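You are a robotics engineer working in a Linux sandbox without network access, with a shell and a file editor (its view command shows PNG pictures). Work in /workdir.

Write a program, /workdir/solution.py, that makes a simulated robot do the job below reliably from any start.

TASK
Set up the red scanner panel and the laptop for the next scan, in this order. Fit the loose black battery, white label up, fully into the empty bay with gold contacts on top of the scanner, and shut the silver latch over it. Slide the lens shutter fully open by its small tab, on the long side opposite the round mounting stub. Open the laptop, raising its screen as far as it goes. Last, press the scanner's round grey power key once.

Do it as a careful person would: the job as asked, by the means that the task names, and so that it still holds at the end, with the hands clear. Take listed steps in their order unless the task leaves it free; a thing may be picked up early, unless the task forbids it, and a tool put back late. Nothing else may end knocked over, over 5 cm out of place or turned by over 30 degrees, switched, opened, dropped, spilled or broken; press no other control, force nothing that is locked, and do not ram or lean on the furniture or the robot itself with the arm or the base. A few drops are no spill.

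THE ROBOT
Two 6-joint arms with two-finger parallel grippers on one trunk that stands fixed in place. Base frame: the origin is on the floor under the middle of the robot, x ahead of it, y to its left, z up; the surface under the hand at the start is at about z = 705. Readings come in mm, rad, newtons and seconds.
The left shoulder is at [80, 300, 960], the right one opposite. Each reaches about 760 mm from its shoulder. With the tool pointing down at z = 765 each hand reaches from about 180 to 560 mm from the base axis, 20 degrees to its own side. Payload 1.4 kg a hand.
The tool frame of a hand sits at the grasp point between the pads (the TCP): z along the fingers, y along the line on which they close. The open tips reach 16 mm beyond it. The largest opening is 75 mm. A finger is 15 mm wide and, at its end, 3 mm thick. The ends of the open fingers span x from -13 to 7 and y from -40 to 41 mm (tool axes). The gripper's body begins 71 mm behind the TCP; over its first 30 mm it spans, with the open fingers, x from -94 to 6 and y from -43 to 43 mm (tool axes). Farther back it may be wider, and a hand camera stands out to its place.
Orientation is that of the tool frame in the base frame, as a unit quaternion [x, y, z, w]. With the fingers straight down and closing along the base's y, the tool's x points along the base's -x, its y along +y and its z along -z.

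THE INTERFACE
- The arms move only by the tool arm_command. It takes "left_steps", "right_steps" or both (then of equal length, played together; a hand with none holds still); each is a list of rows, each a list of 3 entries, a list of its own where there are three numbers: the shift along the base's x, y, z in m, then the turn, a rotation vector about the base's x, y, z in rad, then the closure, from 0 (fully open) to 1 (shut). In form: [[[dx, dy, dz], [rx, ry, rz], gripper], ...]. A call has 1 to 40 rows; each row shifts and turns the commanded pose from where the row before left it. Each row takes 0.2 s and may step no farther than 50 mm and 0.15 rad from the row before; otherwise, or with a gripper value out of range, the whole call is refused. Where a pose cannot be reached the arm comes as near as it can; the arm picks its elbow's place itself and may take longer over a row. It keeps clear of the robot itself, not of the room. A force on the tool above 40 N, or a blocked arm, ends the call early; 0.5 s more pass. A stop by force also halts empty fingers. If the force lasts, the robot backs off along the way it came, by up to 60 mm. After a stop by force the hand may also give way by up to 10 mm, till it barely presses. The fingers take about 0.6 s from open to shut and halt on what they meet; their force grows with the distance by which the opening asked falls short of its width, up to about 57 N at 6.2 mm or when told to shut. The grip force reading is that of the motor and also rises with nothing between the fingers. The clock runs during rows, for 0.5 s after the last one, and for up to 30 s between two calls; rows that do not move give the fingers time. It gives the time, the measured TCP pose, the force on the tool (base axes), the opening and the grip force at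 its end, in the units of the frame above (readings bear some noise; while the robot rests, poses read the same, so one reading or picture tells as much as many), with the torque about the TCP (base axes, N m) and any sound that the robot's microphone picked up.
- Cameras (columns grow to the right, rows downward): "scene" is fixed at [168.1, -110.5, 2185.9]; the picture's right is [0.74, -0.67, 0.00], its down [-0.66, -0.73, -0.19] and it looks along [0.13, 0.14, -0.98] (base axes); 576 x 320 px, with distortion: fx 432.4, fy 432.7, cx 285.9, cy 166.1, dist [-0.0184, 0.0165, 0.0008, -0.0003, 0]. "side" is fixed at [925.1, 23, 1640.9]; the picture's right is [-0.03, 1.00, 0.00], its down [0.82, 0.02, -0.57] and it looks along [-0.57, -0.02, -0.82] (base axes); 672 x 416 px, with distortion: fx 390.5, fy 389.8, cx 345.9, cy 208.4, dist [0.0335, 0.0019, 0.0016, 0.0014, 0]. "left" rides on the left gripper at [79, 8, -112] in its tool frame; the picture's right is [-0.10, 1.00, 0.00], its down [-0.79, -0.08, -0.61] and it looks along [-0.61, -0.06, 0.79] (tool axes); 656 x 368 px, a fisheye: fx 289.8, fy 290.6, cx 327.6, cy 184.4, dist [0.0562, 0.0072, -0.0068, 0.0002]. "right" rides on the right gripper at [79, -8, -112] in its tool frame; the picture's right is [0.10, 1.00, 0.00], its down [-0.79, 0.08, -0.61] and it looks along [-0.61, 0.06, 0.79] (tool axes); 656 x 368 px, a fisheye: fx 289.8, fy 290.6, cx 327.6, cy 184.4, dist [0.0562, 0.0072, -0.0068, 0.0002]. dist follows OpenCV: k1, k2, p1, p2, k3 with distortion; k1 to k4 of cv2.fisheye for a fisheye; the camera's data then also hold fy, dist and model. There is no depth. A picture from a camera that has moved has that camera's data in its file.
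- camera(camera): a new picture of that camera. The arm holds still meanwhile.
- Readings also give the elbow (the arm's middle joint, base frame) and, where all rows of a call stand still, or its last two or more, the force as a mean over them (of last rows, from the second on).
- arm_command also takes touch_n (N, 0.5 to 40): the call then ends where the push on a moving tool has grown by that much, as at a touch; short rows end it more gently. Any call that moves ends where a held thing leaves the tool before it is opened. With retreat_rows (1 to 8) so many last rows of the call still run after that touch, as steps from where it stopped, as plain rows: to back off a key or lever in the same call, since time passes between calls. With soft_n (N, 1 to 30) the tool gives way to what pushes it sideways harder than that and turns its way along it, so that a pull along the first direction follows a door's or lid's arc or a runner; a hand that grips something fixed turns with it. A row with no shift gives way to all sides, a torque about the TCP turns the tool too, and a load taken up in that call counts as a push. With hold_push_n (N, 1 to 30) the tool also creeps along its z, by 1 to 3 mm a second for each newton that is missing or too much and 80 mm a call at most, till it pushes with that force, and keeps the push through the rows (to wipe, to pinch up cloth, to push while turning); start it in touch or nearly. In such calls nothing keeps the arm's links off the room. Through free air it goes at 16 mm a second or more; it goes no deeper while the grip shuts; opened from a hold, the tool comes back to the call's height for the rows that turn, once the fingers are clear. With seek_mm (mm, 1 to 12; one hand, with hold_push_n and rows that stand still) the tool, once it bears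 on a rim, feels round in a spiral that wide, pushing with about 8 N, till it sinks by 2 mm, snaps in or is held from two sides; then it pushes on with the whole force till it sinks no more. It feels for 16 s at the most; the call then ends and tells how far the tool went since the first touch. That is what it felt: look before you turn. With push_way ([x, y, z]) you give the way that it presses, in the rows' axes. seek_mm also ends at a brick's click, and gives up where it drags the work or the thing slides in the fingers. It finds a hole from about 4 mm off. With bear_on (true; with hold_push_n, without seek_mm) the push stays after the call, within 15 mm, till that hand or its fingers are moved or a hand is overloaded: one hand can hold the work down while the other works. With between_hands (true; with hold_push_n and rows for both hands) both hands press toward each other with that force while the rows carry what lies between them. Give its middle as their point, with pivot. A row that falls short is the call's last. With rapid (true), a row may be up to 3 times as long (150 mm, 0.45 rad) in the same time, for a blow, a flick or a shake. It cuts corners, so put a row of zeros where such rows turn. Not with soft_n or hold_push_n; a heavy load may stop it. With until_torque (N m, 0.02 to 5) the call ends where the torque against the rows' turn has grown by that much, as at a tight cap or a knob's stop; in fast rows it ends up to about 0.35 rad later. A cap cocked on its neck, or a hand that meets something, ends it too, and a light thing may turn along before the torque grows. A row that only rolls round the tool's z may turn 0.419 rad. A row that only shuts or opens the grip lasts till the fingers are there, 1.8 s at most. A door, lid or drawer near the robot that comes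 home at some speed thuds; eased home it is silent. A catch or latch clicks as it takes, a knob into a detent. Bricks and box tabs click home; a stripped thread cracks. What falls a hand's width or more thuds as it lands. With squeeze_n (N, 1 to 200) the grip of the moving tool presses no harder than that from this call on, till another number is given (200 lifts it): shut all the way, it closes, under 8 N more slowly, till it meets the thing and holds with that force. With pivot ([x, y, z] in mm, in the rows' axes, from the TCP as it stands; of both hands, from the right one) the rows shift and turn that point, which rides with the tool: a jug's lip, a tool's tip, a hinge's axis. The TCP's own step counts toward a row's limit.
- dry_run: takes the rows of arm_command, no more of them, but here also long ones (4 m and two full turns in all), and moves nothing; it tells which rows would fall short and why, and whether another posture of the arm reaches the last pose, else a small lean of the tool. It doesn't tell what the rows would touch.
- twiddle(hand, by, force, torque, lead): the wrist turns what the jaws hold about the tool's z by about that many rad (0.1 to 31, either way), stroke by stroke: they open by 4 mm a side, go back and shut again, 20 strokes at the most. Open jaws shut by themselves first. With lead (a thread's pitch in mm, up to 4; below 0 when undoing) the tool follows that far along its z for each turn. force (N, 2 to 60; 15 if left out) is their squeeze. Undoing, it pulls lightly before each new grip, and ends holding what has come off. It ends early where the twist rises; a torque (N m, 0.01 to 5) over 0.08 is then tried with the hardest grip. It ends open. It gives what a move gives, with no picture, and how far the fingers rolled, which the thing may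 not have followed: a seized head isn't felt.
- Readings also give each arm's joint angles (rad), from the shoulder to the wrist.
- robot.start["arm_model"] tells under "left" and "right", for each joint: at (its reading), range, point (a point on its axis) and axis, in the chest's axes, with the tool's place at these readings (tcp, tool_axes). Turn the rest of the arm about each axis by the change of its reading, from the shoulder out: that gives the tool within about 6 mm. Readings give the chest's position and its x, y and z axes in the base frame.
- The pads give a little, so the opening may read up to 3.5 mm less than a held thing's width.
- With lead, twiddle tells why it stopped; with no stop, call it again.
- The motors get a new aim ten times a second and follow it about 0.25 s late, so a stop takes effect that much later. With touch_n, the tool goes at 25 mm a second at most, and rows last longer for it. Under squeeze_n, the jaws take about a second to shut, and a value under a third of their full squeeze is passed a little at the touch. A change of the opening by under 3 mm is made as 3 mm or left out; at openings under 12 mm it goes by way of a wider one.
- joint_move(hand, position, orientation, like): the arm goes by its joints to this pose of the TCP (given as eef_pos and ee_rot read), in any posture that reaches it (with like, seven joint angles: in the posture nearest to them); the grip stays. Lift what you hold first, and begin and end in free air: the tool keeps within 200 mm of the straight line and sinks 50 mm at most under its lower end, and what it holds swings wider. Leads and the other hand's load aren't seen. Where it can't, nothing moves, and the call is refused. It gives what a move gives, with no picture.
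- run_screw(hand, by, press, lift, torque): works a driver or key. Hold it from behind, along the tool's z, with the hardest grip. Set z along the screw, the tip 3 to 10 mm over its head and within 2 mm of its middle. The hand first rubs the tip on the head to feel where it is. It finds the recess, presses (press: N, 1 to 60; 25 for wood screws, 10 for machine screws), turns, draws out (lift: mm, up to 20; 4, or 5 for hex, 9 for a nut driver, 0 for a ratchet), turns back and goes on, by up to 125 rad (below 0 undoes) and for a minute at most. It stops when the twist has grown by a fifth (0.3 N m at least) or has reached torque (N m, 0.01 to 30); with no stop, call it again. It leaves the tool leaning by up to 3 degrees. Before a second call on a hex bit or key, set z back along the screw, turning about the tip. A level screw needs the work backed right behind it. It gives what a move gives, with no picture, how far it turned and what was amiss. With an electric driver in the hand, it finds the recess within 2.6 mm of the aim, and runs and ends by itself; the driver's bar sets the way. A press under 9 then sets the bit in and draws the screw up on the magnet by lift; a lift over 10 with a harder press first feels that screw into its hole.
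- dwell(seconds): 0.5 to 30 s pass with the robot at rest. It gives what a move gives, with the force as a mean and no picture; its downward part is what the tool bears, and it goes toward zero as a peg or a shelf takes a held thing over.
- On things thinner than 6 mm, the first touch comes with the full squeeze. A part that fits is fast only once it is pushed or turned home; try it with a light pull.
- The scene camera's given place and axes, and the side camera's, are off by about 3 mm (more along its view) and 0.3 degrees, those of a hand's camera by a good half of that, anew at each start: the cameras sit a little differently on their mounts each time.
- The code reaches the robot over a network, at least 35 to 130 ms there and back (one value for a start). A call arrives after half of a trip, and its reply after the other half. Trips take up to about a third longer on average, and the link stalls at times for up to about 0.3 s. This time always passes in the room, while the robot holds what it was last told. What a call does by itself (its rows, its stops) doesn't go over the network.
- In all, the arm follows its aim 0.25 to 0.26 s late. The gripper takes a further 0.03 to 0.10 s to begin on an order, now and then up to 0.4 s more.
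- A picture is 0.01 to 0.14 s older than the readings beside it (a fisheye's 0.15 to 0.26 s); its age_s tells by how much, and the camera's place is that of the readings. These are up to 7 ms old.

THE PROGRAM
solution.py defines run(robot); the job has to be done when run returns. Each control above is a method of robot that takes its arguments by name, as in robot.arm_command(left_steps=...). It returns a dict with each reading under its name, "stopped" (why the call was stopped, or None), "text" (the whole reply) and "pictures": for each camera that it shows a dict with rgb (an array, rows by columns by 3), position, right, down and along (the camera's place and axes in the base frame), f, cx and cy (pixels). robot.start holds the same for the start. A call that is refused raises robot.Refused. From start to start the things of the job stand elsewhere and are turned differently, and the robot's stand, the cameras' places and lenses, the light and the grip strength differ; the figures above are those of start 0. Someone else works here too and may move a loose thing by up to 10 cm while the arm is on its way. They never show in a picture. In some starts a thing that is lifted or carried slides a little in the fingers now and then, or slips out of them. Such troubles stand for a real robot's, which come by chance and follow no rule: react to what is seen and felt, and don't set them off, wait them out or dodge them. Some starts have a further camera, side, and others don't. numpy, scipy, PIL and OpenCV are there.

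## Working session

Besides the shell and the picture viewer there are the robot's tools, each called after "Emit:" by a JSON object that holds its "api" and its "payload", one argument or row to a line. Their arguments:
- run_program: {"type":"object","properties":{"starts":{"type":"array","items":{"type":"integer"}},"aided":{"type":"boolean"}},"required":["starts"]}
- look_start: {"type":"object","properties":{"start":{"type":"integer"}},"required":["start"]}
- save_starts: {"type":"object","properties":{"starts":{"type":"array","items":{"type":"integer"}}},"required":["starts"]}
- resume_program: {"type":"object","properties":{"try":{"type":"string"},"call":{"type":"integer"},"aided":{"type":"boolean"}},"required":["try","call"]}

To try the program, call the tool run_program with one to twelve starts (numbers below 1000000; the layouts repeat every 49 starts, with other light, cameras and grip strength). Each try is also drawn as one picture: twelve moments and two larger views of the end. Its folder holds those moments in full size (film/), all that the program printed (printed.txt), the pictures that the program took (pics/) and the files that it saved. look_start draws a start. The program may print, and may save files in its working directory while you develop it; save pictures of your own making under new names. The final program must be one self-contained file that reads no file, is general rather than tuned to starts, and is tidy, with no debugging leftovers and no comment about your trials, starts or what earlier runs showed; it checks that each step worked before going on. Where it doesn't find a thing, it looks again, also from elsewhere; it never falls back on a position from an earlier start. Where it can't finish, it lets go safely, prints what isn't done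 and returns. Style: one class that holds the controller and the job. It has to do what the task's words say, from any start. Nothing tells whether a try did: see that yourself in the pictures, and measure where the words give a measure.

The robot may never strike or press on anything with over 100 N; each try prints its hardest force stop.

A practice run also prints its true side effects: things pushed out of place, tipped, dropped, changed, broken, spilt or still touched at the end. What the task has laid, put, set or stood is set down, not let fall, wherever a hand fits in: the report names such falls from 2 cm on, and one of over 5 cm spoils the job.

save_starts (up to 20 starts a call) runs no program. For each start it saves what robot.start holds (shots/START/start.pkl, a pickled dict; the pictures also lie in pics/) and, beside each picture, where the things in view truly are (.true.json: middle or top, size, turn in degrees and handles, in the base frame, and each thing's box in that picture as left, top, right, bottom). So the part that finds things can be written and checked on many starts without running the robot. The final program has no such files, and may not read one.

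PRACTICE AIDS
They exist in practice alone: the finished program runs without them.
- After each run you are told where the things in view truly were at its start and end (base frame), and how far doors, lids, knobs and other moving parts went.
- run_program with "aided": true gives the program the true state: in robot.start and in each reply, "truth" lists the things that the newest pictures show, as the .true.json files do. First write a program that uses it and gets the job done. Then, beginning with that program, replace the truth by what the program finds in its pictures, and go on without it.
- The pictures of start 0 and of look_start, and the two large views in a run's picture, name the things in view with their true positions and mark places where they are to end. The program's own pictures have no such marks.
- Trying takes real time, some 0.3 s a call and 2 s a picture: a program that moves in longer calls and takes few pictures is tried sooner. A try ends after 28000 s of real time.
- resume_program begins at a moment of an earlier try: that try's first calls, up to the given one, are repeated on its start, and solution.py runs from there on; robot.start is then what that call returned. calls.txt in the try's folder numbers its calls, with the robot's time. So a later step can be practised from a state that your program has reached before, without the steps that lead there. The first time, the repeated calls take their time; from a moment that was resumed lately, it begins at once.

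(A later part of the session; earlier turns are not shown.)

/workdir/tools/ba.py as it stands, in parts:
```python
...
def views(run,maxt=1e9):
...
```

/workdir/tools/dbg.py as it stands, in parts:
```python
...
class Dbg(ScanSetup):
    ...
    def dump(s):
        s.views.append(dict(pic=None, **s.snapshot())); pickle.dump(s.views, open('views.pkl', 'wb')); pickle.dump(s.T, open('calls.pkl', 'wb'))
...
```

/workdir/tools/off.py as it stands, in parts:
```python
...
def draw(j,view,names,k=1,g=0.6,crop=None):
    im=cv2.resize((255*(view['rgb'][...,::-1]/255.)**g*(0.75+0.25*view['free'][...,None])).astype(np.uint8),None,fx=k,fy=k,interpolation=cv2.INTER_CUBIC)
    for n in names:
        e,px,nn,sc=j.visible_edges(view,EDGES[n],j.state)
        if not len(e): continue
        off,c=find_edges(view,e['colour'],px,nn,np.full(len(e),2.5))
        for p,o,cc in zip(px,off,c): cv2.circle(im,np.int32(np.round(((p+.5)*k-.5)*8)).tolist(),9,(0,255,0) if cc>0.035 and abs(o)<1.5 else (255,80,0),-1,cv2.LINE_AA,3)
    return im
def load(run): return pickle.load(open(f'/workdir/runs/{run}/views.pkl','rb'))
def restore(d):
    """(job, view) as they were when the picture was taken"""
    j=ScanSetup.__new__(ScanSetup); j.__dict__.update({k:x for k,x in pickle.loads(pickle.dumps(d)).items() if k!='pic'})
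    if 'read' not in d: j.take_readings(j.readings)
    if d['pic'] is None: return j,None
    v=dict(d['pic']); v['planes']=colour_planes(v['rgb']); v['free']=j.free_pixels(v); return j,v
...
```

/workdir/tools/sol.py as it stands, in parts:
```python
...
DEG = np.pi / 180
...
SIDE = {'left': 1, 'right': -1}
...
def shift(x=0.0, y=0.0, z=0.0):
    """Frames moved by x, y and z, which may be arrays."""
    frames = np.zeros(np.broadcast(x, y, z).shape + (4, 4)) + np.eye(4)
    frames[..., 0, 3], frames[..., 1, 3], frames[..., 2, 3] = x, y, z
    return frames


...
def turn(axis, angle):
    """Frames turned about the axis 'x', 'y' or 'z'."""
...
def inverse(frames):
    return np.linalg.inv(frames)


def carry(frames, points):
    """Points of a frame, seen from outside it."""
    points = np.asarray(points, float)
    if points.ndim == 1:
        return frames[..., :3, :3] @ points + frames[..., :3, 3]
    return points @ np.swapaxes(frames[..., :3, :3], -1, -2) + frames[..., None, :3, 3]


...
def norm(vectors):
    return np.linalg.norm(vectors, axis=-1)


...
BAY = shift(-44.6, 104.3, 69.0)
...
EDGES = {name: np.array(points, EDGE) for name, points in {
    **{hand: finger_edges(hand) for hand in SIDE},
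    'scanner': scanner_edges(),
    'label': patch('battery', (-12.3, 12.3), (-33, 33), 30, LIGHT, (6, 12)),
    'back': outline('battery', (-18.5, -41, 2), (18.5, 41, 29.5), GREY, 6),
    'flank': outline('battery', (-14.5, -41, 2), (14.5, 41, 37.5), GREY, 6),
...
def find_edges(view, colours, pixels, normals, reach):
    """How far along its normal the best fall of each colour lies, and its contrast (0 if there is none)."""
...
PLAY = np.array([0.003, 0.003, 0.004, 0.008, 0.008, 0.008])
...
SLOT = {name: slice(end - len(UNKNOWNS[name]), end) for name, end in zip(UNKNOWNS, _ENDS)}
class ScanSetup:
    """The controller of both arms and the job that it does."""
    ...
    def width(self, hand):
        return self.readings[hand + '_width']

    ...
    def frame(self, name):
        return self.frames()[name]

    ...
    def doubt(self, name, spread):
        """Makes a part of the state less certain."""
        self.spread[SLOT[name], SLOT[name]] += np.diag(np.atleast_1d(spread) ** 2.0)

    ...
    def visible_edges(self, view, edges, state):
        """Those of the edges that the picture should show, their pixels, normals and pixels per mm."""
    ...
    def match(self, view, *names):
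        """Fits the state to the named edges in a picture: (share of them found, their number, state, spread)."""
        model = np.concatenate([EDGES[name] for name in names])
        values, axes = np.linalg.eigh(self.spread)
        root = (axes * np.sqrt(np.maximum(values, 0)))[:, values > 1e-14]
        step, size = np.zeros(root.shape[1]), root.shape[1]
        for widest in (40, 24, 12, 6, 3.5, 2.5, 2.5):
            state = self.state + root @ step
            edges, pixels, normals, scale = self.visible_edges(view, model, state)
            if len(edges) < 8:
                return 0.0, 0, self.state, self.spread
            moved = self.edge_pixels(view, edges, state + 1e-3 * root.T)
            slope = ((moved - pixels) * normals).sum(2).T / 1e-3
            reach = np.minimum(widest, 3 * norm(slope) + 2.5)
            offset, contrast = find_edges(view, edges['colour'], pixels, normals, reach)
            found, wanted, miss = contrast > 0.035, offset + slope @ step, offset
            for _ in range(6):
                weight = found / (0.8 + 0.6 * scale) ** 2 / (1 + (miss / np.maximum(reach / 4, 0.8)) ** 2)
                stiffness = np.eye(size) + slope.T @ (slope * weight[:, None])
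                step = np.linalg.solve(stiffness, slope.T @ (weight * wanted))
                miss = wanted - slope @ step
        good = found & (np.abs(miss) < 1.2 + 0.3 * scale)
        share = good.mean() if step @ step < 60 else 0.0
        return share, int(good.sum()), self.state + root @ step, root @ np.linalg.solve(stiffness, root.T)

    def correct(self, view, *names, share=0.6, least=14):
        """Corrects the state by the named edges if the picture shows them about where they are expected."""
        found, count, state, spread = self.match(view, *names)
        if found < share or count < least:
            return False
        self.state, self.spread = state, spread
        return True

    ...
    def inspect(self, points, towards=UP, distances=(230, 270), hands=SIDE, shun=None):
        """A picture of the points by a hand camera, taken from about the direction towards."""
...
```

```bash
cd /workdir && cat src/20_vision.py
```

```text
# ------------------------------------------------------------------------ how they look

RED, GREEN, LIGHT, DARK, GOLD, PALE, GREY = range(7)
UP, EAST, NORTH = np.eye(3)[[2, 0, 1]]
EDGE = np.dtype([('point', float, 3), ('along', float, 3), ('out', float, 3), ('face', float, 3),
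                 ('colour', int), ('from', int), ('frame', 'U8')])


def line(frame, start, end, out, colour, count, face=UP, seen_from=0):
    """Points on an edge of a coloured face; seen_from limits them to a view from outside (1) or inside (-1)."""
    start, end = np.array(start, float), np.array(end, float)
    return [(start + (k + 0.5) / count * (end - start), unit(end - start), out, face, colour, seen_from, frame)
            for k in range(count)]


def ring(frame, centre, radius, colour, count):
    """Points on the rim of a coloured disc."""
    outs = turn('z', np.arange(count) * 2 * np.pi / count)[:, :3, 0]
    return [(centre + radius * out, np.cross(UP, out), out, UP, colour, 0, frame) for out in outs]


def patch(frame, xs, ys, z, colour, counts, face=UP):
    """Points on the rim of a coloured rectangle."""
    points = []
    for k, sign in enumerate((-1, 1)):
        inset = 0.06 * (xs[1] - xs[0]), 0.06 * (ys[1] - ys[0])
        points += line(frame, (xs[0] + inset[0], ys[k], z), (xs[1] - inset[0], ys[k], z),
                       sign * NORTH, colour, counts[0], face)
        points += line(frame, (xs[k], ys[0] + inset[1], z), (xs[k], ys[1] - inset[1], z),
                       sign * EAST, colour, counts[1], face)
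    return points


def outline(frame, low, high, colour, spacing):
    """Points on all edges of a box, each to be seen only where it bounds the box's silhouette."""
    points, corners, axes = [], np.array([low, high], float), np.eye(3)
    for face, out, a, b in zip(*grid(range(3), range(3), (0, 1), (0, 1))):
        if face != out:
            along = 3 - face - out
            ends = corners.copy()
            ends[:, face], ends[:, out] = corners[a, face], corners[b, out]
            ends[:, along] += 0.05 * (high[along] - low[along]) * np.array([1, -1])
            points += line(frame, *ends, (2 * b - 1) * axes[out], colour,
                           int((high[along] - low[along]) / spacing), (2 * a - 1) * axes[face], -1)
    return points


def scanner_edges():
    points = line('scanner', (-22.1, -150, 69.8), (-22.1, 45, 69.8), -EAST, RED, 20)
    points += line('scanner', (-21.8, 66, 75.8), (-21.8, 147, 75.8), -EAST, RED, 12, seen_from=1)
    points += line('scanner', (-21.8, 66, 70.0), (-21.8, 147, 70.0), -EAST, RED, 12, seen_from=-1)
    points += line('scanner', (117.5, -150, 71.2), (117.5, 150, 71.2), EAST, RED, 28, seen_from=-1)
    points += line('scanner', (-68, -150, 69), (-68, -35, 69), -EAST, DARK, 8, seen_from=-1)
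    points += line('scanner', (-68, 66, 75.5), (-68, 147, 75.5), -EAST, DARK, 8, seen_from=-1)
    for side in (-1, 1):
        points += line('scanner', (-12, 160 * side, 71.2), (110, 160 * side, 71.2), side * NORTH, RED, 14,
                       seen_from=-1)
        for x in (-11.4, 108.5):
            points += ring('scanner', np.array([x, 147.7 * side, 71.5]), 2.3, PALE, 4)
    points += ring('scanner', POWER_KEY, 8.9, LIGHT, 10) + ring('scanner', POWER_KEY + 40 * NORTH, 8.9, GREEN, 10)
    for k in range(-2, 3):
        x = -45.6 + 5.2 * k
        for side in (-1, 1):
            y = 137.5 + 5.2 * side
            points += line('scanner', (x - 1, y, 70.3), (x + 1, y, 70.3), side * NORTH, GOLD, 1)
    for side in (-1, 1):
        x = -45.6 + 11.8 * side
        points += line('scanner', (x, 133, 70.3), (x, 142, 70.3), side * EAST, GOLD, 3)
    return points


def finger_edges(hand):
    """The outline of the open fingers as the hand's own camera sees it."""
    stretches = (((6.5, 40.7, 11), (6.5, 44.3, -9), NORTH, 7), ((6.5, 46.9, -17), (6.5, 57.35, -42), NORTH, 9),
                 ((-15, 37.5, 4), (-45, 39.5, -29), -NORTH, 12))
    return [point for mirror in np.array([[1, 1, 1], [1, -1, 1]]) for start, end, out, count in stretches
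            for point in line(hand, mirror * start, mirror * end, mirror * out, DARK, count, EAST)]


EDGES = {name: np.array(points, EDGE) for name, points in {
    **{hand: finger_edges(hand) for hand in SIDE},
    'scanner': scanner_edges(),
    'label': patch('battery', (-12.3, 12.3), (-33, 33), 30, LIGHT, (6, 12)),
    'back': outline('battery', (-18.5, -41, 2), (18.5, 41, 29.5), GREY, 6),
    'flank': outline('battery', (-14.5, -41, 2), (14.5, 41, 37.5), GREY, 6),
    'laptop': [edge for edge in outline('laptop', (-204, -284, 2), (204, 6, 34), DARK, 14) if edge[0][1] < -30],
    'screen': patch('lid', (-192, 192), (-250, -33), -3.5, LIGHT, (20, 12), -UP),
    'latch': patch('latch', (-6, 54), (-5.5, 5.5), 103, LIGHT, (24, 0)),
    'shutter': patch('shutter', (124, 140), (7.5, 14.5), 52, LIGHT, (10, 0)),
}.items()}


def spots(xs, ys, z, value, frame=np.eye(4)):
    """Marks (x, y, z, value) that tell where a thing has much (1) or little (0) of a colour."""
    points = carry(frame, np.column_stack(grid(xs, ys, [z])))
    return np.column_stack([points, np.full(len(points), value)])


def laptop_marks(angle):
    lid, across = HINGE @ turn('x', -angle * (angle < 60 * DEG)), np.linspace(-188, 188, 8)
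    marks = np.vstack([spots(across, np.linspace(-255, -20, 6), 8, 0, lid), spots(across, [-268], 35, 0),
                       spots([-226, 226], np.linspace(-255, -20, 6), 8, 1, lid),
                       spots(across, [28], 35, 1), spots(across, [-318, -345], 20, 1),
                       spots([-226, 226], [-275, -300], 35, 1)])
    marks[:, 2] = np.round(marks[:, 2] / 25) * 25
    return {LIGHT: marks}


SCANNER_MARKS = {
    RED: np.vstack([spots([-12, 28, 68, 107], np.linspace(-150, 150, 8), 70, 1),
                    spots([-34, 132], np.linspace(-150, 150, 8), 70, 0),
                    spots([-12, 28, 68, 107], [-178, 178], 70, 0)]),
    LIGHT: np.vstack([spots([-32, -58], [-145, -105, -65, 75, 95, 115], 70, 0),
                      spots([-100, 160], [-145, -105, -65, 75, 110, 145], 70, 1)])}
LABEL_MARKS = {
    LIGHT: np.vstack([spots([-8, 0, 8], np.linspace(-28, 28, 7), 30, 1),
                      spots([-16.5, 16.5], np.linspace(-30, 30, 7), 30, 0),
                      spots([-14, -7, 0, 7, 14], [-38.5, 38.5], 30, 0)])}


def block_marks(half_width, height):
    """Marks of a tipped battery; they spare the middle of its ends, where the contacts may shine."""
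    along = np.linspace(-36, 36, 7)
    return {GREY: np.vstack([spots(np.array([-0.8, 0.8]) * half_width, along, height, 1),
                             spots([-5, 5], along[2:-2], height, 1),
                             spots([-half_width - 12, half_width + 12], along, height / 2, 0),
                             spots([-12, -4, 4, 12], [-52, 52], height / 2, 0)])}


def project(view, points):
    """The pixels of points given in the camera's frame."""
    x, y, z = np.moveaxis(points, -1, 0)
    k = view['dist']
    if view['model'] == 'fisheye':
        radius = np.hypot(x, y) + 1e-9
        angle = np.arctan2(radius, z)
        square = np.minimum(angle ** 2, 2.5)
        scale = angle * (1 + square * (k[0] + square * (k[1] + square * (k[2] + square * k[3])))) / radius
        u, v = x * scale, y * scale
    else:
        a, b = x / np.maximum(z, 1), y / np.maximum(z, 1)
        square = np.minimum(a * a + b * b, 2)
        scale = 1 + square * (k[0] + square * (k[1] + square * k[4]))
        u = a * scale + 2 * k[2] * a * b + k[3] * (square + 2 * a * a)
        v = b * scale + k[2] * (square + 2 * b * b) + 2 * k[3] * a * b
    return np.stack([view['f'] * u + view['cx'], view['fy'] * v + view['cy']], -1)


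def sample(image, pixels):
    """An image's values at the pixels, 0 outside it."""
    flat = np.clip(pixels.reshape(-1, 2), -1e4, 1e4).astype(np.float32)
    padded = np.vstack([flat, np.zeros((1024 - len(flat) % 1024, 2), np.float32)]).reshape(-1, 1024, 2)
    return cv2.remap(image, padded, None, cv2.INTER_LINEAR).ravel()[:len(flat)].reshape(pixels.shape[:-1])


def colour_planes(rgb):
    """The planes RED to GREY of a picture, freed of its exposure and colour cast."""
    image = cv2.GaussianBlur(rgb.astype(np.float32), (0, 0), 0.7)
    light = image.mean(2)
    bright = image[light >= np.percentile(light, 60)]
    cast = np.median(bright / bright.mean(1, keepdims=True), 0)
    red, green, blue = np.moveaxis(image / np.clip(cast, 0.8, 1.2) / np.percentile(light, 90), -1, 0)
    light = (red + green + blue) / 3
    return np.float32([red - green, green - red, light, -light, red - blue, green - red, 1.5 * green - 2 * red])


def find_edges(view, colours, pixels, normals, reach):
    """How far along its normal the best fall of each colour lies, and its contrast (0 if there is none)."""
    steps = np.arange(-np.ceil(reach.max()) - 1.5, np.ceil(reach.max()) + 1.6, 0.5)
    middle = pixels[:, None] + normals[:, None] * steps[:, None]
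    lanes = middle[:, :, None] + (normals[:, ::-1] * [1, -1])[:, None, None] * np.array([-1, 0, 1])[:, None]
    profile = np.zeros(middle.shape[:2], np.float32)
    for colour in set(colours):
        profile[colours == colour] = sample(view['planes'][colour], lanes[colours == colour]).mean(2)
    light, free = sample(view['planes'][LIGHT], middle), sample(view['free'], middle) > 0.5
    fall, steps = profile[:, :-4] - profile[:, 4:], steps[2:-2]
    contrast = fall / (light[:, :-4] + light[:, 4:] + 0.2)
    peak = (fall[:, 1:-1] >= fall[:, :-2]) & (fall[:, 1:-1] > fall[:, 2:]) & free[:, 3:-3]
    nearness = 1 - 0.6 * (steps[1:-1] / reach[:, None]) ** 2
    worth = peak * np.sqrt(np.maximum(fall * contrast, 0))[:, 1:-1] * (fall[:, 1:-1] > 0) * nearness * (nearness > 0.39)
    rows, best = np.arange(len(pixels)), worth.argmax(1) + 1
    before, top, after = (fall[rows, best + k] for k in (-1, 0, 1))
    offset = steps[best] + 0.25 * (before - after) / np.minimum(before - 2 * top + after, -1e-6)
    found = worth.max(1) > 0
    return offset * found, contrast[rows, best] * found


def box_crossed(origin, points, low, high):
    """Whether the straight way from origin to each point goes right through the box."""
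    way = points - origin
    way = np.where(np.abs(way) < 1e-9, 1e-9, way)
    a, b = (np.add(low, 1.5) - origin) / way, (np.subtract(high, 1.5) - origin) / way
    enter, leave = np.minimum(a, b).max(-1), np.maximum(a, b).min(-1)
    return (enter < leave) & (enter > 0) & (leave < 1)


# What the filter holds, and how uncertain each value is at first.
UNKNOWNS = {'scanner': [0] * 6, 'laptop': [0] * 6, 'battery': [0] * 6, 'latch': [0], 'shutter': [0], 'lid': [0],
            'scene mount': [3, 3, 5] + [0.005] * 3, 'side mount': [3, 3, 5] + [0.005] * 3}
NUDGED = [1.5, 1.5, 1, 0.012, 0.012, 0.01]    # how far a push may have shifted or tipped the scanner
PLAY = np.array([0.003, 0.003, 0.004, 0.008, 0.008, 0.008])
for _hand in SIDE:
    UNKNOWNS.update({_hand: [0.035] * 6, _hand + ' play': list(PLAY), _hand + ' mount': [1.3, 1.3, 2.2] + [0.003] * 3})
_ENDS = np.cumsum([len(spread) for spread in UNKNOWNS.values()])
SLOT = {name: slice(end - len(UNKNOWNS[name]), end) for name, end in zip(UNKNOWNS, _ENDS)}
```

```bash
cd /workdir && cat > /tmp/a.py <<'E'
import pickle,sys,glob,os
for p in sorted(glob.glob('/workdir/runs/0[56][0-9]_*/views.pkl')):
    run=p.split('/')[-2]
    if run[:3] not in ('057','059','060','061'): continue
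    V=pickle.load(open(p,'rb')); out=[]
    for i,d in enumerate(V[:-1]):
        if d.get('holder') not in SIDE or d['pic'] is None or V[i+1].get('holder')!=d['holder']: continue
        j,v=restore(d)
        T=d['truth']
        if 'battery pack' not in T: continue
        s,b=T['red scanner panel'],T['battery pack']
        S=shift(*s['centre'][:2],705)@turn('z',s['yaw']*DEG)
        c=carry(inverse(S@BAY),np.array(b['centre']))-[0,0,15]
        if not (norm(c[:2])<12 and 9<c[2]<25): continue
        j.holder=d['holder']; j.doubt('battery', [0.1, 0.4, 0.4, 0.008, 0.002, 0.002]); a=j.correct(v,'label',share=0.8); bb=j.correct(v,'scanner')
        e=carry(inverse(j.frame('scanner')@BAY)@j.frame('battery'),[0,0,15])-[0,0,15]
        print(run,i,a,bb,'err',(e-c).round(1),'batt world',(carry(j.frame('battery'),[0,0,15])-b['centre']).round(1),'bay world',((j.frame('scanner')@BAY)[:3,3]-(S@BAY)[:3,3]).round(1),'bat state',j.state[SLOT['battery']][:3].round(1),(j.state[SLOT['battery']][3:]/DEG).round(1),'mount',j.state[SLOT[j.holder+' mount']][:3].round(1),'sc',(j.state[SLOT['scanner']][3:5]/DEG).round(1))
        break
E
tools/py < /tmp/a.py
```

```text
057_start255 20 True True err [0.5 0.1 0.9] batt world [ 1.3 -1.3  0.1] bay world [ 0.8 -1.4 -0.9] bat state [-0.   0.1 -0.1] [0.1 0.1 0. ] mount [0.6 1.  2.3] sc [ 0. -0.]
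057_start262 25 True True err [-0.4  0.1  2.4] batt world [-6.3  0.8  2.1] bay world [-6.8  1.1 -0.3] bat state [-0.1 -2.1 -0.8] [-0.9  0.   0.1] mount [ 0.9 -0.3 -1.1] sc [ 0.  -0.2]
057_start265 18 True True err [-1.1  1.1 -0.1] batt world [-6.  -3.8 -1. ] bay world [-6.6 -2.3 -0.9] bat state [-0.1 -0.1 -1. ] [ 0.7 -0.1 -0.1] mount [0.3 0.  0.7] sc [ 0. -0.]
057_start302 14 True True err [-0.3 -1.6 -0. ] batt world [-0.2  3.8 -0.3] bay world [-1.7  4.6 -0.2] bat state [ 0.1 -1.2 -0.4] [-0.6  0.1 -0. ] mount [ 1.1 -0.4 -2.1] sc [-0.  0.]
057_start333 14 True True err [-2.  -1.4  5.7] batt world [ 6.9 -3.1  4.7] bay world [ 5.1 -1.5 -0.9] bat state [ 0.1  0.6 -5.1] [ 0.2  0.  -0. ] mount [ 0.4 -0.6 -1.5] sc [-0. -0.]
057_start369 19 True True err [0.7 2.5 0.8] batt world [-3.5 -5.2  1.5] bay world [-4.6 -2.9  0.7] bat state [-0.2 -1.5 -0.5] [-0.  -0.1  0.1] mount [ 1.3 -0.3 -2.5] sc [0. 0.]
057_start375 17 True True err [0.2 2.1 0.3] batt world [-2.6  0.1 -0.3] bay world [-3.5  2.1 -0.7] bat state [0.  0.8 0.1] [-0.2  0.  -0.1] mount [-1.9 -1.1 -0.8] sc [0. 0.]
057_start393 19 True True err [1.  0.2 0.5] batt world [-6.6  0.1  0.2] bay world [-6.1 -0.8 -0.3] bat state [ 0.1 -0.9  1. ] [0.1 0.  0. ] mount [-0.7 -0.2 -6.1] sc [ 0. -0.]
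057_start407 14 True True err [-2.1 -1.5  3.7] batt world [-21.3  -0.8   3.7] bay world [-18.8  -0.1   0.1] bat state [ 0.1 -0.6 -1.4] [1.4 0.1 0. ] mount [-1.6  0.2  0.6] sc [0. 0.]
057_start415 14 True True err [-1.5 -0.3 -0.2] batt world [-6.8  4.8 -0.1] bay world [-5.4  4.2  0.1] bat state [-0.1  0.2 -1.3] [ 1.3  0.  -0.1] mount [-0.4 -0.3  1. ] sc [-0.  0.]
057_start427 14 True True err [-0.4  1.3  0.8] batt world [ 3.3 -1.1  0.7] bay world [ 3.3 -2.4 -0.1] bat state [-0.1  0.8  0.6] [1.3 0.  0.1] mount [ 0.  -0.9 -0.2] sc [-0.  0.]
057_start436 14 True True err [-0.5  0.2  0.5] batt world [ 3.4 -0.8  0.7] bay world [ 3.8 -1.2  0.2] bat state [ 0.  -0.2 -0.5] [1.6 0.  0. ] mount [-0.6  0.2  2.2] sc [-0.  0.]
059_start407 14 True True err [-1.3 -1.6  1.6] batt world [-19.9  -0.8   1.7] bay world [-18.1   0.2   0.1] bat state [0.1 0.1 0.3] [1.7 0.  0. ] mount [-1.6  0.2  0.7] sc [-0.  0.]
060_start255 20 True True err [-0.2  1.1  2.1] batt world [ 2.3 -0.6  1.1] bay world [ 2.4 -1.7 -1. ] bat state [ 0.   0.2 -1.8] [-2.4 -0.   0. ] mount [0.6 1.2 2.2] sc [0. 0.]
060_start265 18 True True err [-1.4  2.1 -0.3] batt world [-6.5 -4.7 -0.9] bay world [-6.9 -2.2 -0.5] bat state [-0.1 -0.9 -1.2] [ 0.7 -0.1 -0.1] mount [ 0.3 -0.1  1.1] sc [-0.  0.]
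060_start302 14 True True err [-0.2 -2.3 -0.7] batt world [-0.3  3.6 -0.9] bay world [-2.4  4.4 -0.3] bat state [ 0.2 -0.6 -0.4] [-0.7  0.1 -0. ] mount [ 1.1 -0.4 -2. ] sc [-0. -0.]
060_start333 14 True True err [-1.  -0.4  5. ] batt world [ 5.2 -4.1  4.1] bay world [ 4.6 -3.2 -0.9] bat state [0.  0.8 0.1] [0.8 0.  0.2] mount [ 0.5 -0.6 -1.5] sc [-0.  0.]
060_start375 18 True True err [-0.1  1.8  0.5] batt world [-2.   1.4  0.1] bay world [-3.   3.  -0.4] bat state [-0.   0.5 -0.5] [ 0.3 -0.1 -0.1] mount [-1.9 -1.1 -1. ] sc [0. 0.]
060_start399 18 True True err [-2.2 -2.2 -0.4] batt world [-2.6 -1.2  0. ] bay world [-0.1  0.6  0.4] bat state [-0.3 -0.4  0.3] [ 0.8 -0.1  0.2] mount [-0.9 -0.4 -1.3] sc [-0. -0.]
060_start415 14 True True err [-3.  -0.3  1.5] batt world [-9.   3.7  1.3] bay world [-6.3  2.2 -0.1] bat state [-0.   0.4 -1.1] [1.2 0.  0. ] mount [-0.4 -0.2  1. ] sc [-0.  0.]
060_start436 14 True True err [-0.   0.6 -0.1] batt world [ 4.3 -1.3  0.1] bay world [ 4.1 -1.8  0.2] bat state [-0.   0.2 -0.6] [1.4 0.  0. ] mount [-0.6  0.1  2.3] sc [-0.  0.]
061_start333 21 True True err [-2.2 -1.8  8. ] batt world [ 7.7 -2.6  6.9] bay world [ 5.4 -0.8 -1.2] bat state [ 0.   1.4 -0.9] [0.3 0.  0.1] mount [ 0.5 -0.7 -1.5] sc [-0. -0.]
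061_start407 21 True True err [-1.8 -1.4  4.8] batt world [-18.9   0.9   4.8] bay world [-16.7   1.6   0.1] bat state [ 0.1 -0.2 -2.1] [0.3 0.1 0. ] mount [-1.6  0.1  0.6] sc [-0.  0.]
```

```bash
cd /workdir && cat > /tmp/a.py <<'E'
ims=[]
for run,i in (('061_start333',19),('061_start333',21),('061_start407',21),('060_start436',14)):
    V=load(run); j,v=restore(V[i])
    j.doubt('battery', [0.1, 0.4, 0.4, 0.008, 0.002, 0.002]); m=j.match(v,'label'); j.correct(v,'label',share=0.8); j.correct(v,'scanner')
    st=j.state[SLOT['battery']].copy()
    im=draw(j,v,['label','scanner'],k=2)[100:736,330:990]; ims.append(im)
    j.doubt('battery',[0.3,5,5,0.15,0.01,0.01]); m2=j.match(v,'label')
    print(run,i,m[:2],st.round(2),m2[:2],m2[2][SLOT['battery']].round(2),np.sqrt(np.diag(m2[3]))[SLOT['battery']].round(2), j.width(j.holder))
cv2.imwrite('/workdir/v/a.png',np.vstack([np.hstack(ims[:2]),np.hstack(ims[2:])]))
E
tools/py < /tmp/a.py
```

```text
061_start333 19 (np.float64(1.0), 36) [0.   1.35 0.48 0.   0.   0.  ] (np.float64(1.0), 36) [ 0.02  2.11 -0.09  0.03  0.    0.  ] [0.41 1.58 1.74 0.05 0.01 0.01] 37.8
061_start333 21 (np.float64(1.0), 36) [ 0.01  1.36 -0.94  0.01  0.    0.  ] (np.float64(1.0), 36) [ 0.02  2.12 -2.4   0.03  0.    0.  ] [0.41 1.6  1.77 0.05 0.01 0.01] 37.6
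061_start407 21 (np.float64(1.0), 36) [ 0.1  -0.18 -2.05  0.01  0.    0.  ] (np.float64(1.0), 36) [ 0.1   0.38 -4.58  0.03  0.    0.  ] [0.41 2.12 1.31 0.09 0.01 0.01] 37.6
060_start436 14 (np.float64(1.0), 36) [-0.    0.17 -0.6   0.02  0.    0.  ] (np.float64(1.0), 36) [ 0.01  0.68 -1.09  0.04  0.    0.  ] [0.4  1.51 1.7  0.04 0.01 0.01] 37.9
```

View /workdir/v/a.png

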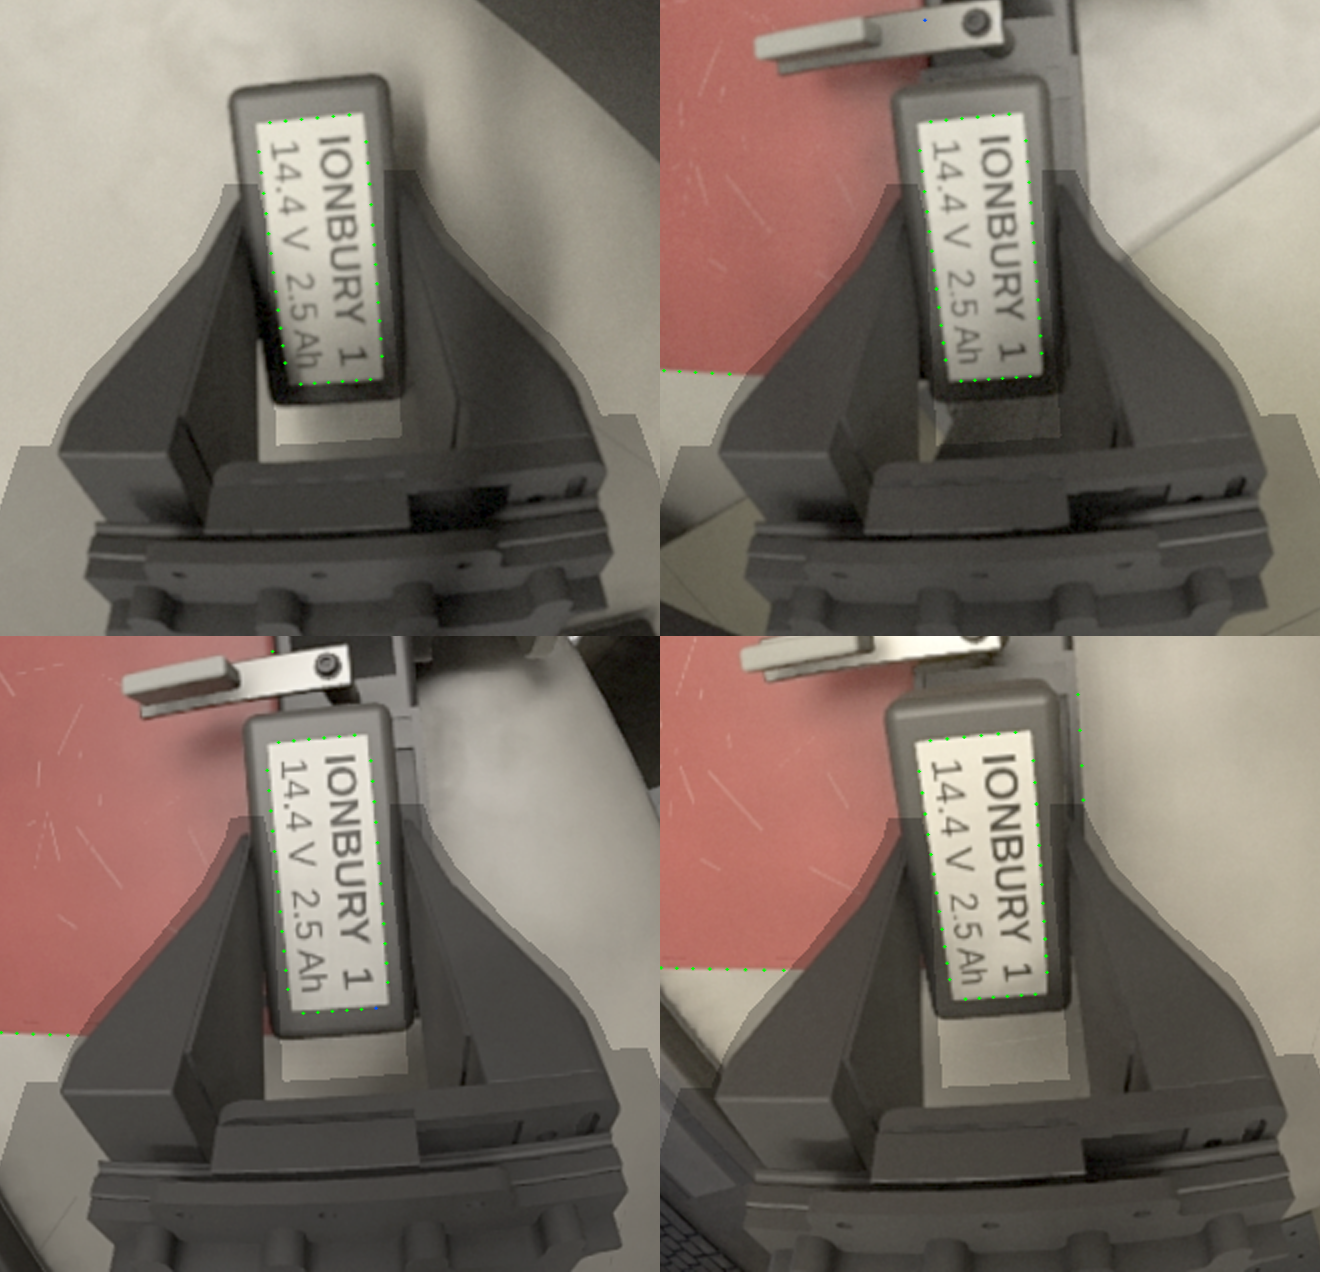

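```bash
cd /workdir && cat > /tmp/a.py <<'E'
import pickle,sys,glob,os,inspect,textwrap
src=textwrap.dedent(inspect.getsource(ScanSetup.match)).replace("(0.8 + 0.6 * scale) ** 2","((0.8 + 0.6 * scale) * K[0]) ** 2")
K=[1.0]; sol.K=K; exec(src,sol.__dict__); ScanSetup.match=sol.match
cases=[]
for p in sorted(glob.glob('/workdir/runs/0[56][0-9]_*/views.pkl')):
    run=p.split('/')[-2]
    if run[:3] not in ('057','059','060','061'): continue
    V=pickle.load(open(p,'rb')); n=0
    for i,d in enumerate(V[:-1]):
        if d.get('holder') not in SIDE or d['pic'] is None or V[i+1].get('holder')!=d['holder']: continue
        T=d['truth']
        if 'battery pack' not in T: continue
        s,b=T['red scanner panel'],T['battery pack']
        S=shift(*s['centre'][:2],705)@turn('z',s['yaw']*DEG)
        c=carry(inverse(S@BAY),np.array(b['centre']))-[0,0,15]
        if not (norm(c[:2])<12 and 9<c[2]<25): continue
        n+=1
        if n in (1,4): cases.append((run,i,d,c))
pickle.dump(cases,open('/tmp/cases.pkl','wb'))
R={}
for run,i,d,c in cases:
    j0,v=restore(d); o=''
    for name,doubt,kl,ks,play in (('now',[0.1,0.4,0.4,0.008,0.002,0.002],1,1,0),('wide',[0.1,2,3,0.04,0.002,0.002],1,1,0),('w+l',[0.1,2,3,0.04,0.002,0.002],0.25,1,0),('w+l+s',[0.1,2,3,0.04,0.002,0.002],0.25,0.4,0),('+play',[0.1,2,3,0.04,0.002,0.002],0.25,1,2),('all',[0.1,2,3,0.04,0.002,0.002],0.25,0.4,2)):
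        j=pickle.loads(pickle.dumps(j0)); j.doubt('battery',doubt); j.doubt(j.holder+' play',PLAY*play)
        K[0]=kl; j.correct(v,'label',share=0.8); K[0]=ks; j.correct(v,'scanner')
        e=carry(inverse(j.frame('scanner')@BAY)@j.frame('battery'),[0,0,15])-[0,0,15]-c
        R.setdefault(name,[]).append(e); o+=' %s %s'%(name,' '.join('%4.1f'%x for x in e[1:]))
    print(run[:3],run[9:],i,o)
for k,v in R.items(): print(k,np.mean(v,0).round(2),np.std(v,0).round(2))
E
tools/py < /tmp/a.py
```

```text
057 255 20  now  0.1  0.9 wide  0.2  1.0 w+l  0.3  1.0 w+l+s -0.6  1.5 +play -0.4  1.1 all -0.7  1.3
057 255 26  now -1.8 -0.6 wide -1.8 -0.7 w+l -1.9 -0.7 w+l+s -1.9 -0.4 +play -1.9 -0.8 all -1.8 -0.2
057 262 25  now  0.1  2.4 wide -0.2  2.0 w+l -0.8  1.2 w+l+s -0.9  1.1 +play -0.8  1.3 all -0.9  1.2
057 265 18  now  1.1 -0.1 wide  1.2 -0.3 w+l  1.4 -0.6 w+l+s  1.6 -0.3 +play  1.4 -0.2 all  1.8 -0.1
057 302 14  now -1.6 -0.0 wide -1.8 -0.2 w+l -2.0 -0.6 w+l+s -2.2 -0.9 +play -2.2 -1.0 all -2.3 -1.2
057 302 20  now -8.3  0.0 wide -8.4 -0.1 w+l -8.5 -0.3 w+l+s -3.1 -1.0 +play -4.2 -1.1 all -3.0 -1.3
057 333 14  now -1.4  5.7 wide -1.4  5.5 w+l -1.2  5.3 w+l+s -1.4  5.2 +play -1.5  4.6 all -1.5  4.8
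057 369 19  now  2.5  0.8 wide  2.5  0.9 w+l  2.3  1.1 w+l+s  2.5  1.1 +play  2.1  1.6 all  2.6  1.1
057 375 17  now  2.1  0.3 wide  2.3  0.2 w+l  2.7 -0.0 w+l+s  3.2  0.4 +play  3.2  0.2 all  3.6  0.8
057 393 19  now  0.2  0.5 wide  0.2  0.5 w+l  0.2  0.6 w+l+s -0.1  0.8 +play -3.5  1.2 all -3.8  1.3
057 407 14  now -1.5  3.7 wide -1.2  2.6 w+l -0.3  1.1 w+l+s -0.2  1.0 +play -0.2  0.7 all -0.0  0.9
057 407 20  now  0.2  2.3 wide  0.3  2.0 w+l  1.0  1.1 w+l+s  1.0  1.3 +play  0.9  1.1 all  1.0  1.3
057 415 14  now -0.3 -0.2 wide -0.1 -0.4 w+l  0.3 -1.0 w+l+s  0.6 -1.1 +play  0.3 -1.5 all  0.9 -1.1
057 427 14  now  1.3  0.8 wide  1.4  0.7 w+l  1.8  0.1 w+l+s  1.7  0.3 +play  1.8  0.1 all  1.7  0.4
057 436 14  now  0.2  0.5 wide  0.3  0.3 w+l  0.7 -0.2 w+l+s  0.8  0.0 +play  0.7 -0.1 all  1.3 -0.1
059 407 14  now -1.6  1.6 wide -1.5  1.5 w+l -1.2  0.9 w+l+s -0.9  0.1 +play -1.2  0.5 all -0.7 -0.4
059 407 20  now  0.4  1.8 wide  0.5  1.7 w+l  0.8  1.3 w+l+s  0.8  1.4 +play  0.8  1.4 all  0.8  1.7
060 255 20  now  1.1  2.1 wide  0.6  1.7 w+l -0.3  0.9 w+l+s -1.1  0.1 +play -0.8  0.6 all -1.4 -0.2
060 255 26  now -1.6 -0.6 wide -1.7 -0.7 w+l -1.9 -0.9 w+l+s -1.9 -1.0 +play -1.9 -0.9 all -1.9 -1.0
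060 265 18  now  2.1 -0.3 wide  2.2 -0.5 w+l  2.3 -0.7 w+l+s  2.6 -0.9 +play  2.5 -0.8 all  3.0 -1.2
060 265 24  now  3.7 -1.6 wide  3.7 -1.7 w+l  3.7 -1.8 w+l+s  5.1 -3.6 +play  3.9 -2.1 all  5.1 -3.7
060 302 14  now -2.3 -0.7 wide -2.4 -0.8 w+l -2.7 -1.1 w+l+s -2.8 -1.0 +play -2.7 -1.2 all -2.8 -0.9
060 302 20  now -2.4 -0.8 wide -2.5 -0.9 w+l -2.8 -1.2 w+l+s -2.8 -1.2 +play -2.8 -1.4 all -2.9 -1.4
060 333 14  now -0.4  5.0 wide -0.4  5.0 w+l -0.1  4.5 w+l+s  0.1  3.7 +play -0.4  3.8 all  0.4  2.9
060 333 20  now  1.2  2.9 wide  1.3  2.9 w+l  1.4  2.5 w+l+s  1.0  2.7 +play  1.4  2.8 all  0.8  3.3
060 375 18  now  1.8  0.5 wide  1.9  0.4 w+l  2.5 -0.0 w+l+s  2.5  0.3 +play  2.5  0.2 all  2.6  0.5
060 375 24  now  4.0  0.1 wide  4.0  0.0 w+l  4.1 -0.0 w+l+s  2.7  1.3 +play  3.5  0.7 all  2.0  1.8
060 399 18  now -2.2 -0.4 wide -2.2 -0.3 w+l -2.0 -0.1 w+l+s -2.1 -0.4 +play -2.0 -0.6 all -2.2 -0.9
060 399 24  now -2.3 -1.2 wide -2.4 -1.3 w+l -2.7 -1.7 w+l+s -2.7 -2.0 +play -2.8 -2.0 all -2.8 -2.2
060 415 14  now -0.3  1.5 wide -0.2  1.2 w+l  0.1  0.7 w+l+s  0.3 -1.4 +play  0.3 -1.9 all  0.2 -1.5
060 415 20  now  2.0  0.0 wide  2.1 -0.1 w+l  2.1 -0.2 w+l+s  2.2  0.1 +play  2.0 -0.2 all  2.1  0.2
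060 436 14  now  0.6 -0.1 wide  0.7 -0.3 w+l  0.9 -0.8 w+l+s  1.1 -0.6 +play  0.9 -0.8 all  1.2 -0.5
060 436 20  now  2.3 -0.3 wide  2.3 -0.3 w+l  2.4 -0.5 w+l+s  2.6 -0.1 +play  2.5 -0.4 all  2.4  0.1
061 333 21  now -1.8  8.0 wide -1.7  7.1 w+l -1.3  6.2 w+l+s -1.6  6.3 +play -1.6  6.5 all -1.8  6.5
061 333 27  now -0.0  7.8 wide  0.3  6.6 w+l  1.1  4.8 w+l+s  0.5  4.6 +play  0.9  4.5 all  0.4  4.1
061 407 21  now -1.4  4.8 wide -1.6  2.7 w+l -1.4  2.0 w+l+s -1.4  1.6 +play -1.5  1.5 all -1.5  1.4
061 407 27  now  1.3  3.0 wide  1.3  2.9 w+l  1.5  2.7 w+l+s  1.1  2.7 +play  1.6  2.6 all  1.1  2.5
now [-0.67 -0.08  1.35] [0.99 2.18 2.34]
wide [-0.65 -0.06  1.11] [0.97 2.21 2.09]
w+l [-0.6   0.07  0.69] [0.94 2.3  1.89]
w+l+s [-0.47  0.17  0.58] [0.83 1.97 1.98]
+play [-0.51  0.02  0.54] [0.83 2.06 1.95]
all [-0.45  0.08  0.54] [0.85 2.11 1.98]
```

```bash
cd /workdir && cat > /tmp/a.py <<'E'
ims=[]
for run,i in (('061_start333',21),('060_start375',24)):
    V=load(run); j,v=restore(V[i])
    j.doubt('battery', [0.1, 2, 3, 0.04, 0.002, 0.002]); j.correct(v,'label',share=0.8); j.correct(v,'scanner')
    im=draw(j,v,['label','scanner'],k=2); ims.append(im)
    e,px,nn,sc=j.visible_edges(v,EDGES['scanner'],j.state); off,c=find_edges(v,e['colour'],px,nn,np.full(len(e),2.5))
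    for ee,o,cc,s in zip(e,off,c,sc): print(ee['point'].round(),ee['out'],'%.2f mm %.2f'%(o/s,cc),end=' | ')
    print(); print(j.state[SLOT[j.holder]]/DEG, j.state[SLOT[j.holder+' play']]/DEG)
cv2.imwrite('/workdir/v/a.png',np.vstack(ims))
E
tools/py < /tmp/a.py | cut -c1-3000
```

```text
[-22.  11.  70.] [-1. -0. -0.] -0.09 mm 0.22 | [-22.  21.  70.] [-1. -0. -0.] 0.03 mm 0.19 | [-22.  30.  70.] [-1. -0. -0.] 0.01 mm 0.19 | [-22.  40.  70.] [-1. -0. -0.] -0.00 mm 0.00 | [118. -27.  71.] [1. 0. 0.] -0.43 mm 0.20 | [118. -16.  71.] [1. 0. 0.] -0.36 mm 0.19 | [118.  -5.  71.] [1. 0. 0.] -0.12 mm 0.19 | [118.   5.  71.] [1. 0. 0.] -0.25 mm 0.18 | [118.  16.  71.] [1. 0. 0.] -0.11 mm 0.19 | [118.  27.  71.] [1. 0. 0.] -0.12 mm 0.18 | [118.  38.  71.] [1. 0. 0.] -0.10 mm 0.18 | [118.  48.  71.] [1. 0. 0.] -0.07 mm 0.18 | [118.  59.  71.] [1. 0. 0.] 0.11 mm 0.18 | [118.  70.  71.] [1. 0. 0.] -0.06 mm 0.19 | [118.  80.  71.] [1. 0. 0.] -0.00 mm 0.20 | [118.  91.  71.] [1. 0. 0.] 0.01 mm 0.19 | [118. 102.  71.] [1. 0. 0.] 0.07 mm 0.20 | [118. 112.  71.] [1. 0. 0.] 0.11 mm 0.19 | [118. 123.  71.] [1. 0. 0.] 0.10 mm 0.18 | [118. 134.  71.] [1. 0. 0.] 0.04 mm 0.18 | [118. 145.  71.] [1. 0. 0.] 0.11 mm 0.18 | [ 71. 160.  71.] [0. 1. 0.] 0.25 mm 0.12 | [ 80. 160.  71.] [0. 1. 0.] 0.05 mm 0.13 | [ 88. 160.  71.] [0. 1. 0.] -0.12 mm 0.12 | [ 97. 160.  71.] [0. 1. 0.] -0.28 mm 0.13 | [106. 160.  71.] [0. 1. 0.] -0.33 mm 0.12 | [111. 148.  72.] [1. 0. 0.] 0.63 mm 0.14 | [108. 150.  72.] [6.123234e-17 1.000000e+00 0.000000e+00] -0.10 mm 0.10 | [106. 148.  72.] [-1.0000000e+00  1.2246468e-16  0.0000000e+00] -0.48 mm 0.15 | [108. 145.  72.] [-1.8369702e-16 -1.0000000e+00  0.0000000e+00] -0.32 mm 0.15 | 
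[ 0.8081755  -0.70642821 -0.12097806 -1.87527092  1.57050188  1.47660672] [-0.02554291 -0.00724528  0.05321166  0.21839756  0.26474687  0.46463623]
[-22.  76.  76.] [-1. -0. -0.] -0.19 mm 0.08 | [-22.  83.  76.] [-1. -0. -0.] 0.19 mm 0.15 | [-22.  90.  76.] [-1. -0. -0.] 0.03 mm 0.15 | [-22.  96.  76.] [-1. -0. -0.] -0.05 mm 0.15 | [-22. 103.  76.] [-1. -0. -0.] -0.12 mm 0.13 | [-22. 110.  76.] [-1. -0. -0.] -0.19 mm 0.13 | [-22. 117.  76.] [-1. -0. -0.] -0.14 mm 0.12 | [-22. 123.  76.] [-1. -0. -0.] -0.29 mm 0.13 | [118.  38.  71.] [1. 0. 0.] -0.05 mm 0.20 | [118.  48.  71.] [1. 0. 0.] -0.06 mm 0.21 | [118.  59.  71.] [1. 0. 0.] -0.09 mm 0.20 | [118.  70.  71.] [1. 0. 0.] -0.12 mm 0.19 | [118.  80.  71.] [1. 0. 0.] -0.06 mm 0.21 | [118.  91.  71.] [1. 0. 0.] -0.06 mm 0.21 | [118. 102.  71.] [1. 0. 0.] -0.23 mm 0.19 | [118. 112.  71.] [1. 0. 0.] -0.12 mm 0.20 | [118. 123.  71.] [1. 0. 0.] -0.06 mm 0.19 | [118. 134.  71.] [1. 0. 0.] -0.19 mm 0.20 | [118. 145.  71.] [1. 0. 0.] -0.16 mm 0.15 | [-68.  71.  76.] [-1. -0. -0.] 0.52 mm 0.26 | [  1. 160.  71.] [0. 1. 0.] -0.30 mm 0.10 | [ 10. 160.  71.] [0. 1. 0.] -0.31 mm 0.10 | [ 18. 160.  71.] [0. 1. 0.] -0.34 mm 0.11 | [ 27. 160.  71.] [0. 1. 0.] 0.00 mm 0.11 | [ 36. 160.  71.] [0. 1. 0.] -0.04 mm 0.11 | [ 45. 160.  71.] [0. 1. 0.] -0.08 mm 0.12 | [ 53. 160.  71.] [0. 1. 0.] -0.04 mm 0.13 | [ 62. 160.  71.] [0. 1. 0.] 0.06 mm 0.13 | [ 71. 160.  71.] [0. 1. 0.] -0.03 mm 0.14 | [ 80. 160.  71.] [0. 1. 0.] 0.12 mm 0.14 | [ 88. 160.  71.] [0. 1. 0.] 0.09 mm 0.13 | [ 97. 160.  71.] [0. 1. 0.] 0.17 mm 0.14 | [106. 160.  71.] [0. 1. 0.] 0.11 mm 0.14 | [ -9. 148.  72.] [1. 0. 0.] 0.42 mm 0.11 | [-11. 145.  72.] [-1.8369702e-16 -1.0000000e+00  0.0000000e+00] -0.11 mm 0.11 | [111. 148.  72.] [1. 0. 0.] 0.63 mm 0.13 | [108. 150.  72.]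 [6.123234e-17 1.000000e+00 0.000000e+00] 0.80 mm 0.11 | [106. 148.  72.] [-1.0000000e+00  1.2246468e-16  0.0000000e+00] -0.36 mm 0.14 | [108. 145.  72.] [-1.8369702e-16 -1.0000000e+00  0.0000000e+00] -0.22 mm 0.15 | 
[ 0.7410654  -0.23028769  0.3137534  -0.18288047  1.45193754 -4.9605629 ] [-0.02749916 -0.00044721  0.01642778  0.10407932  0.14875312 -0.0811687 ]
```

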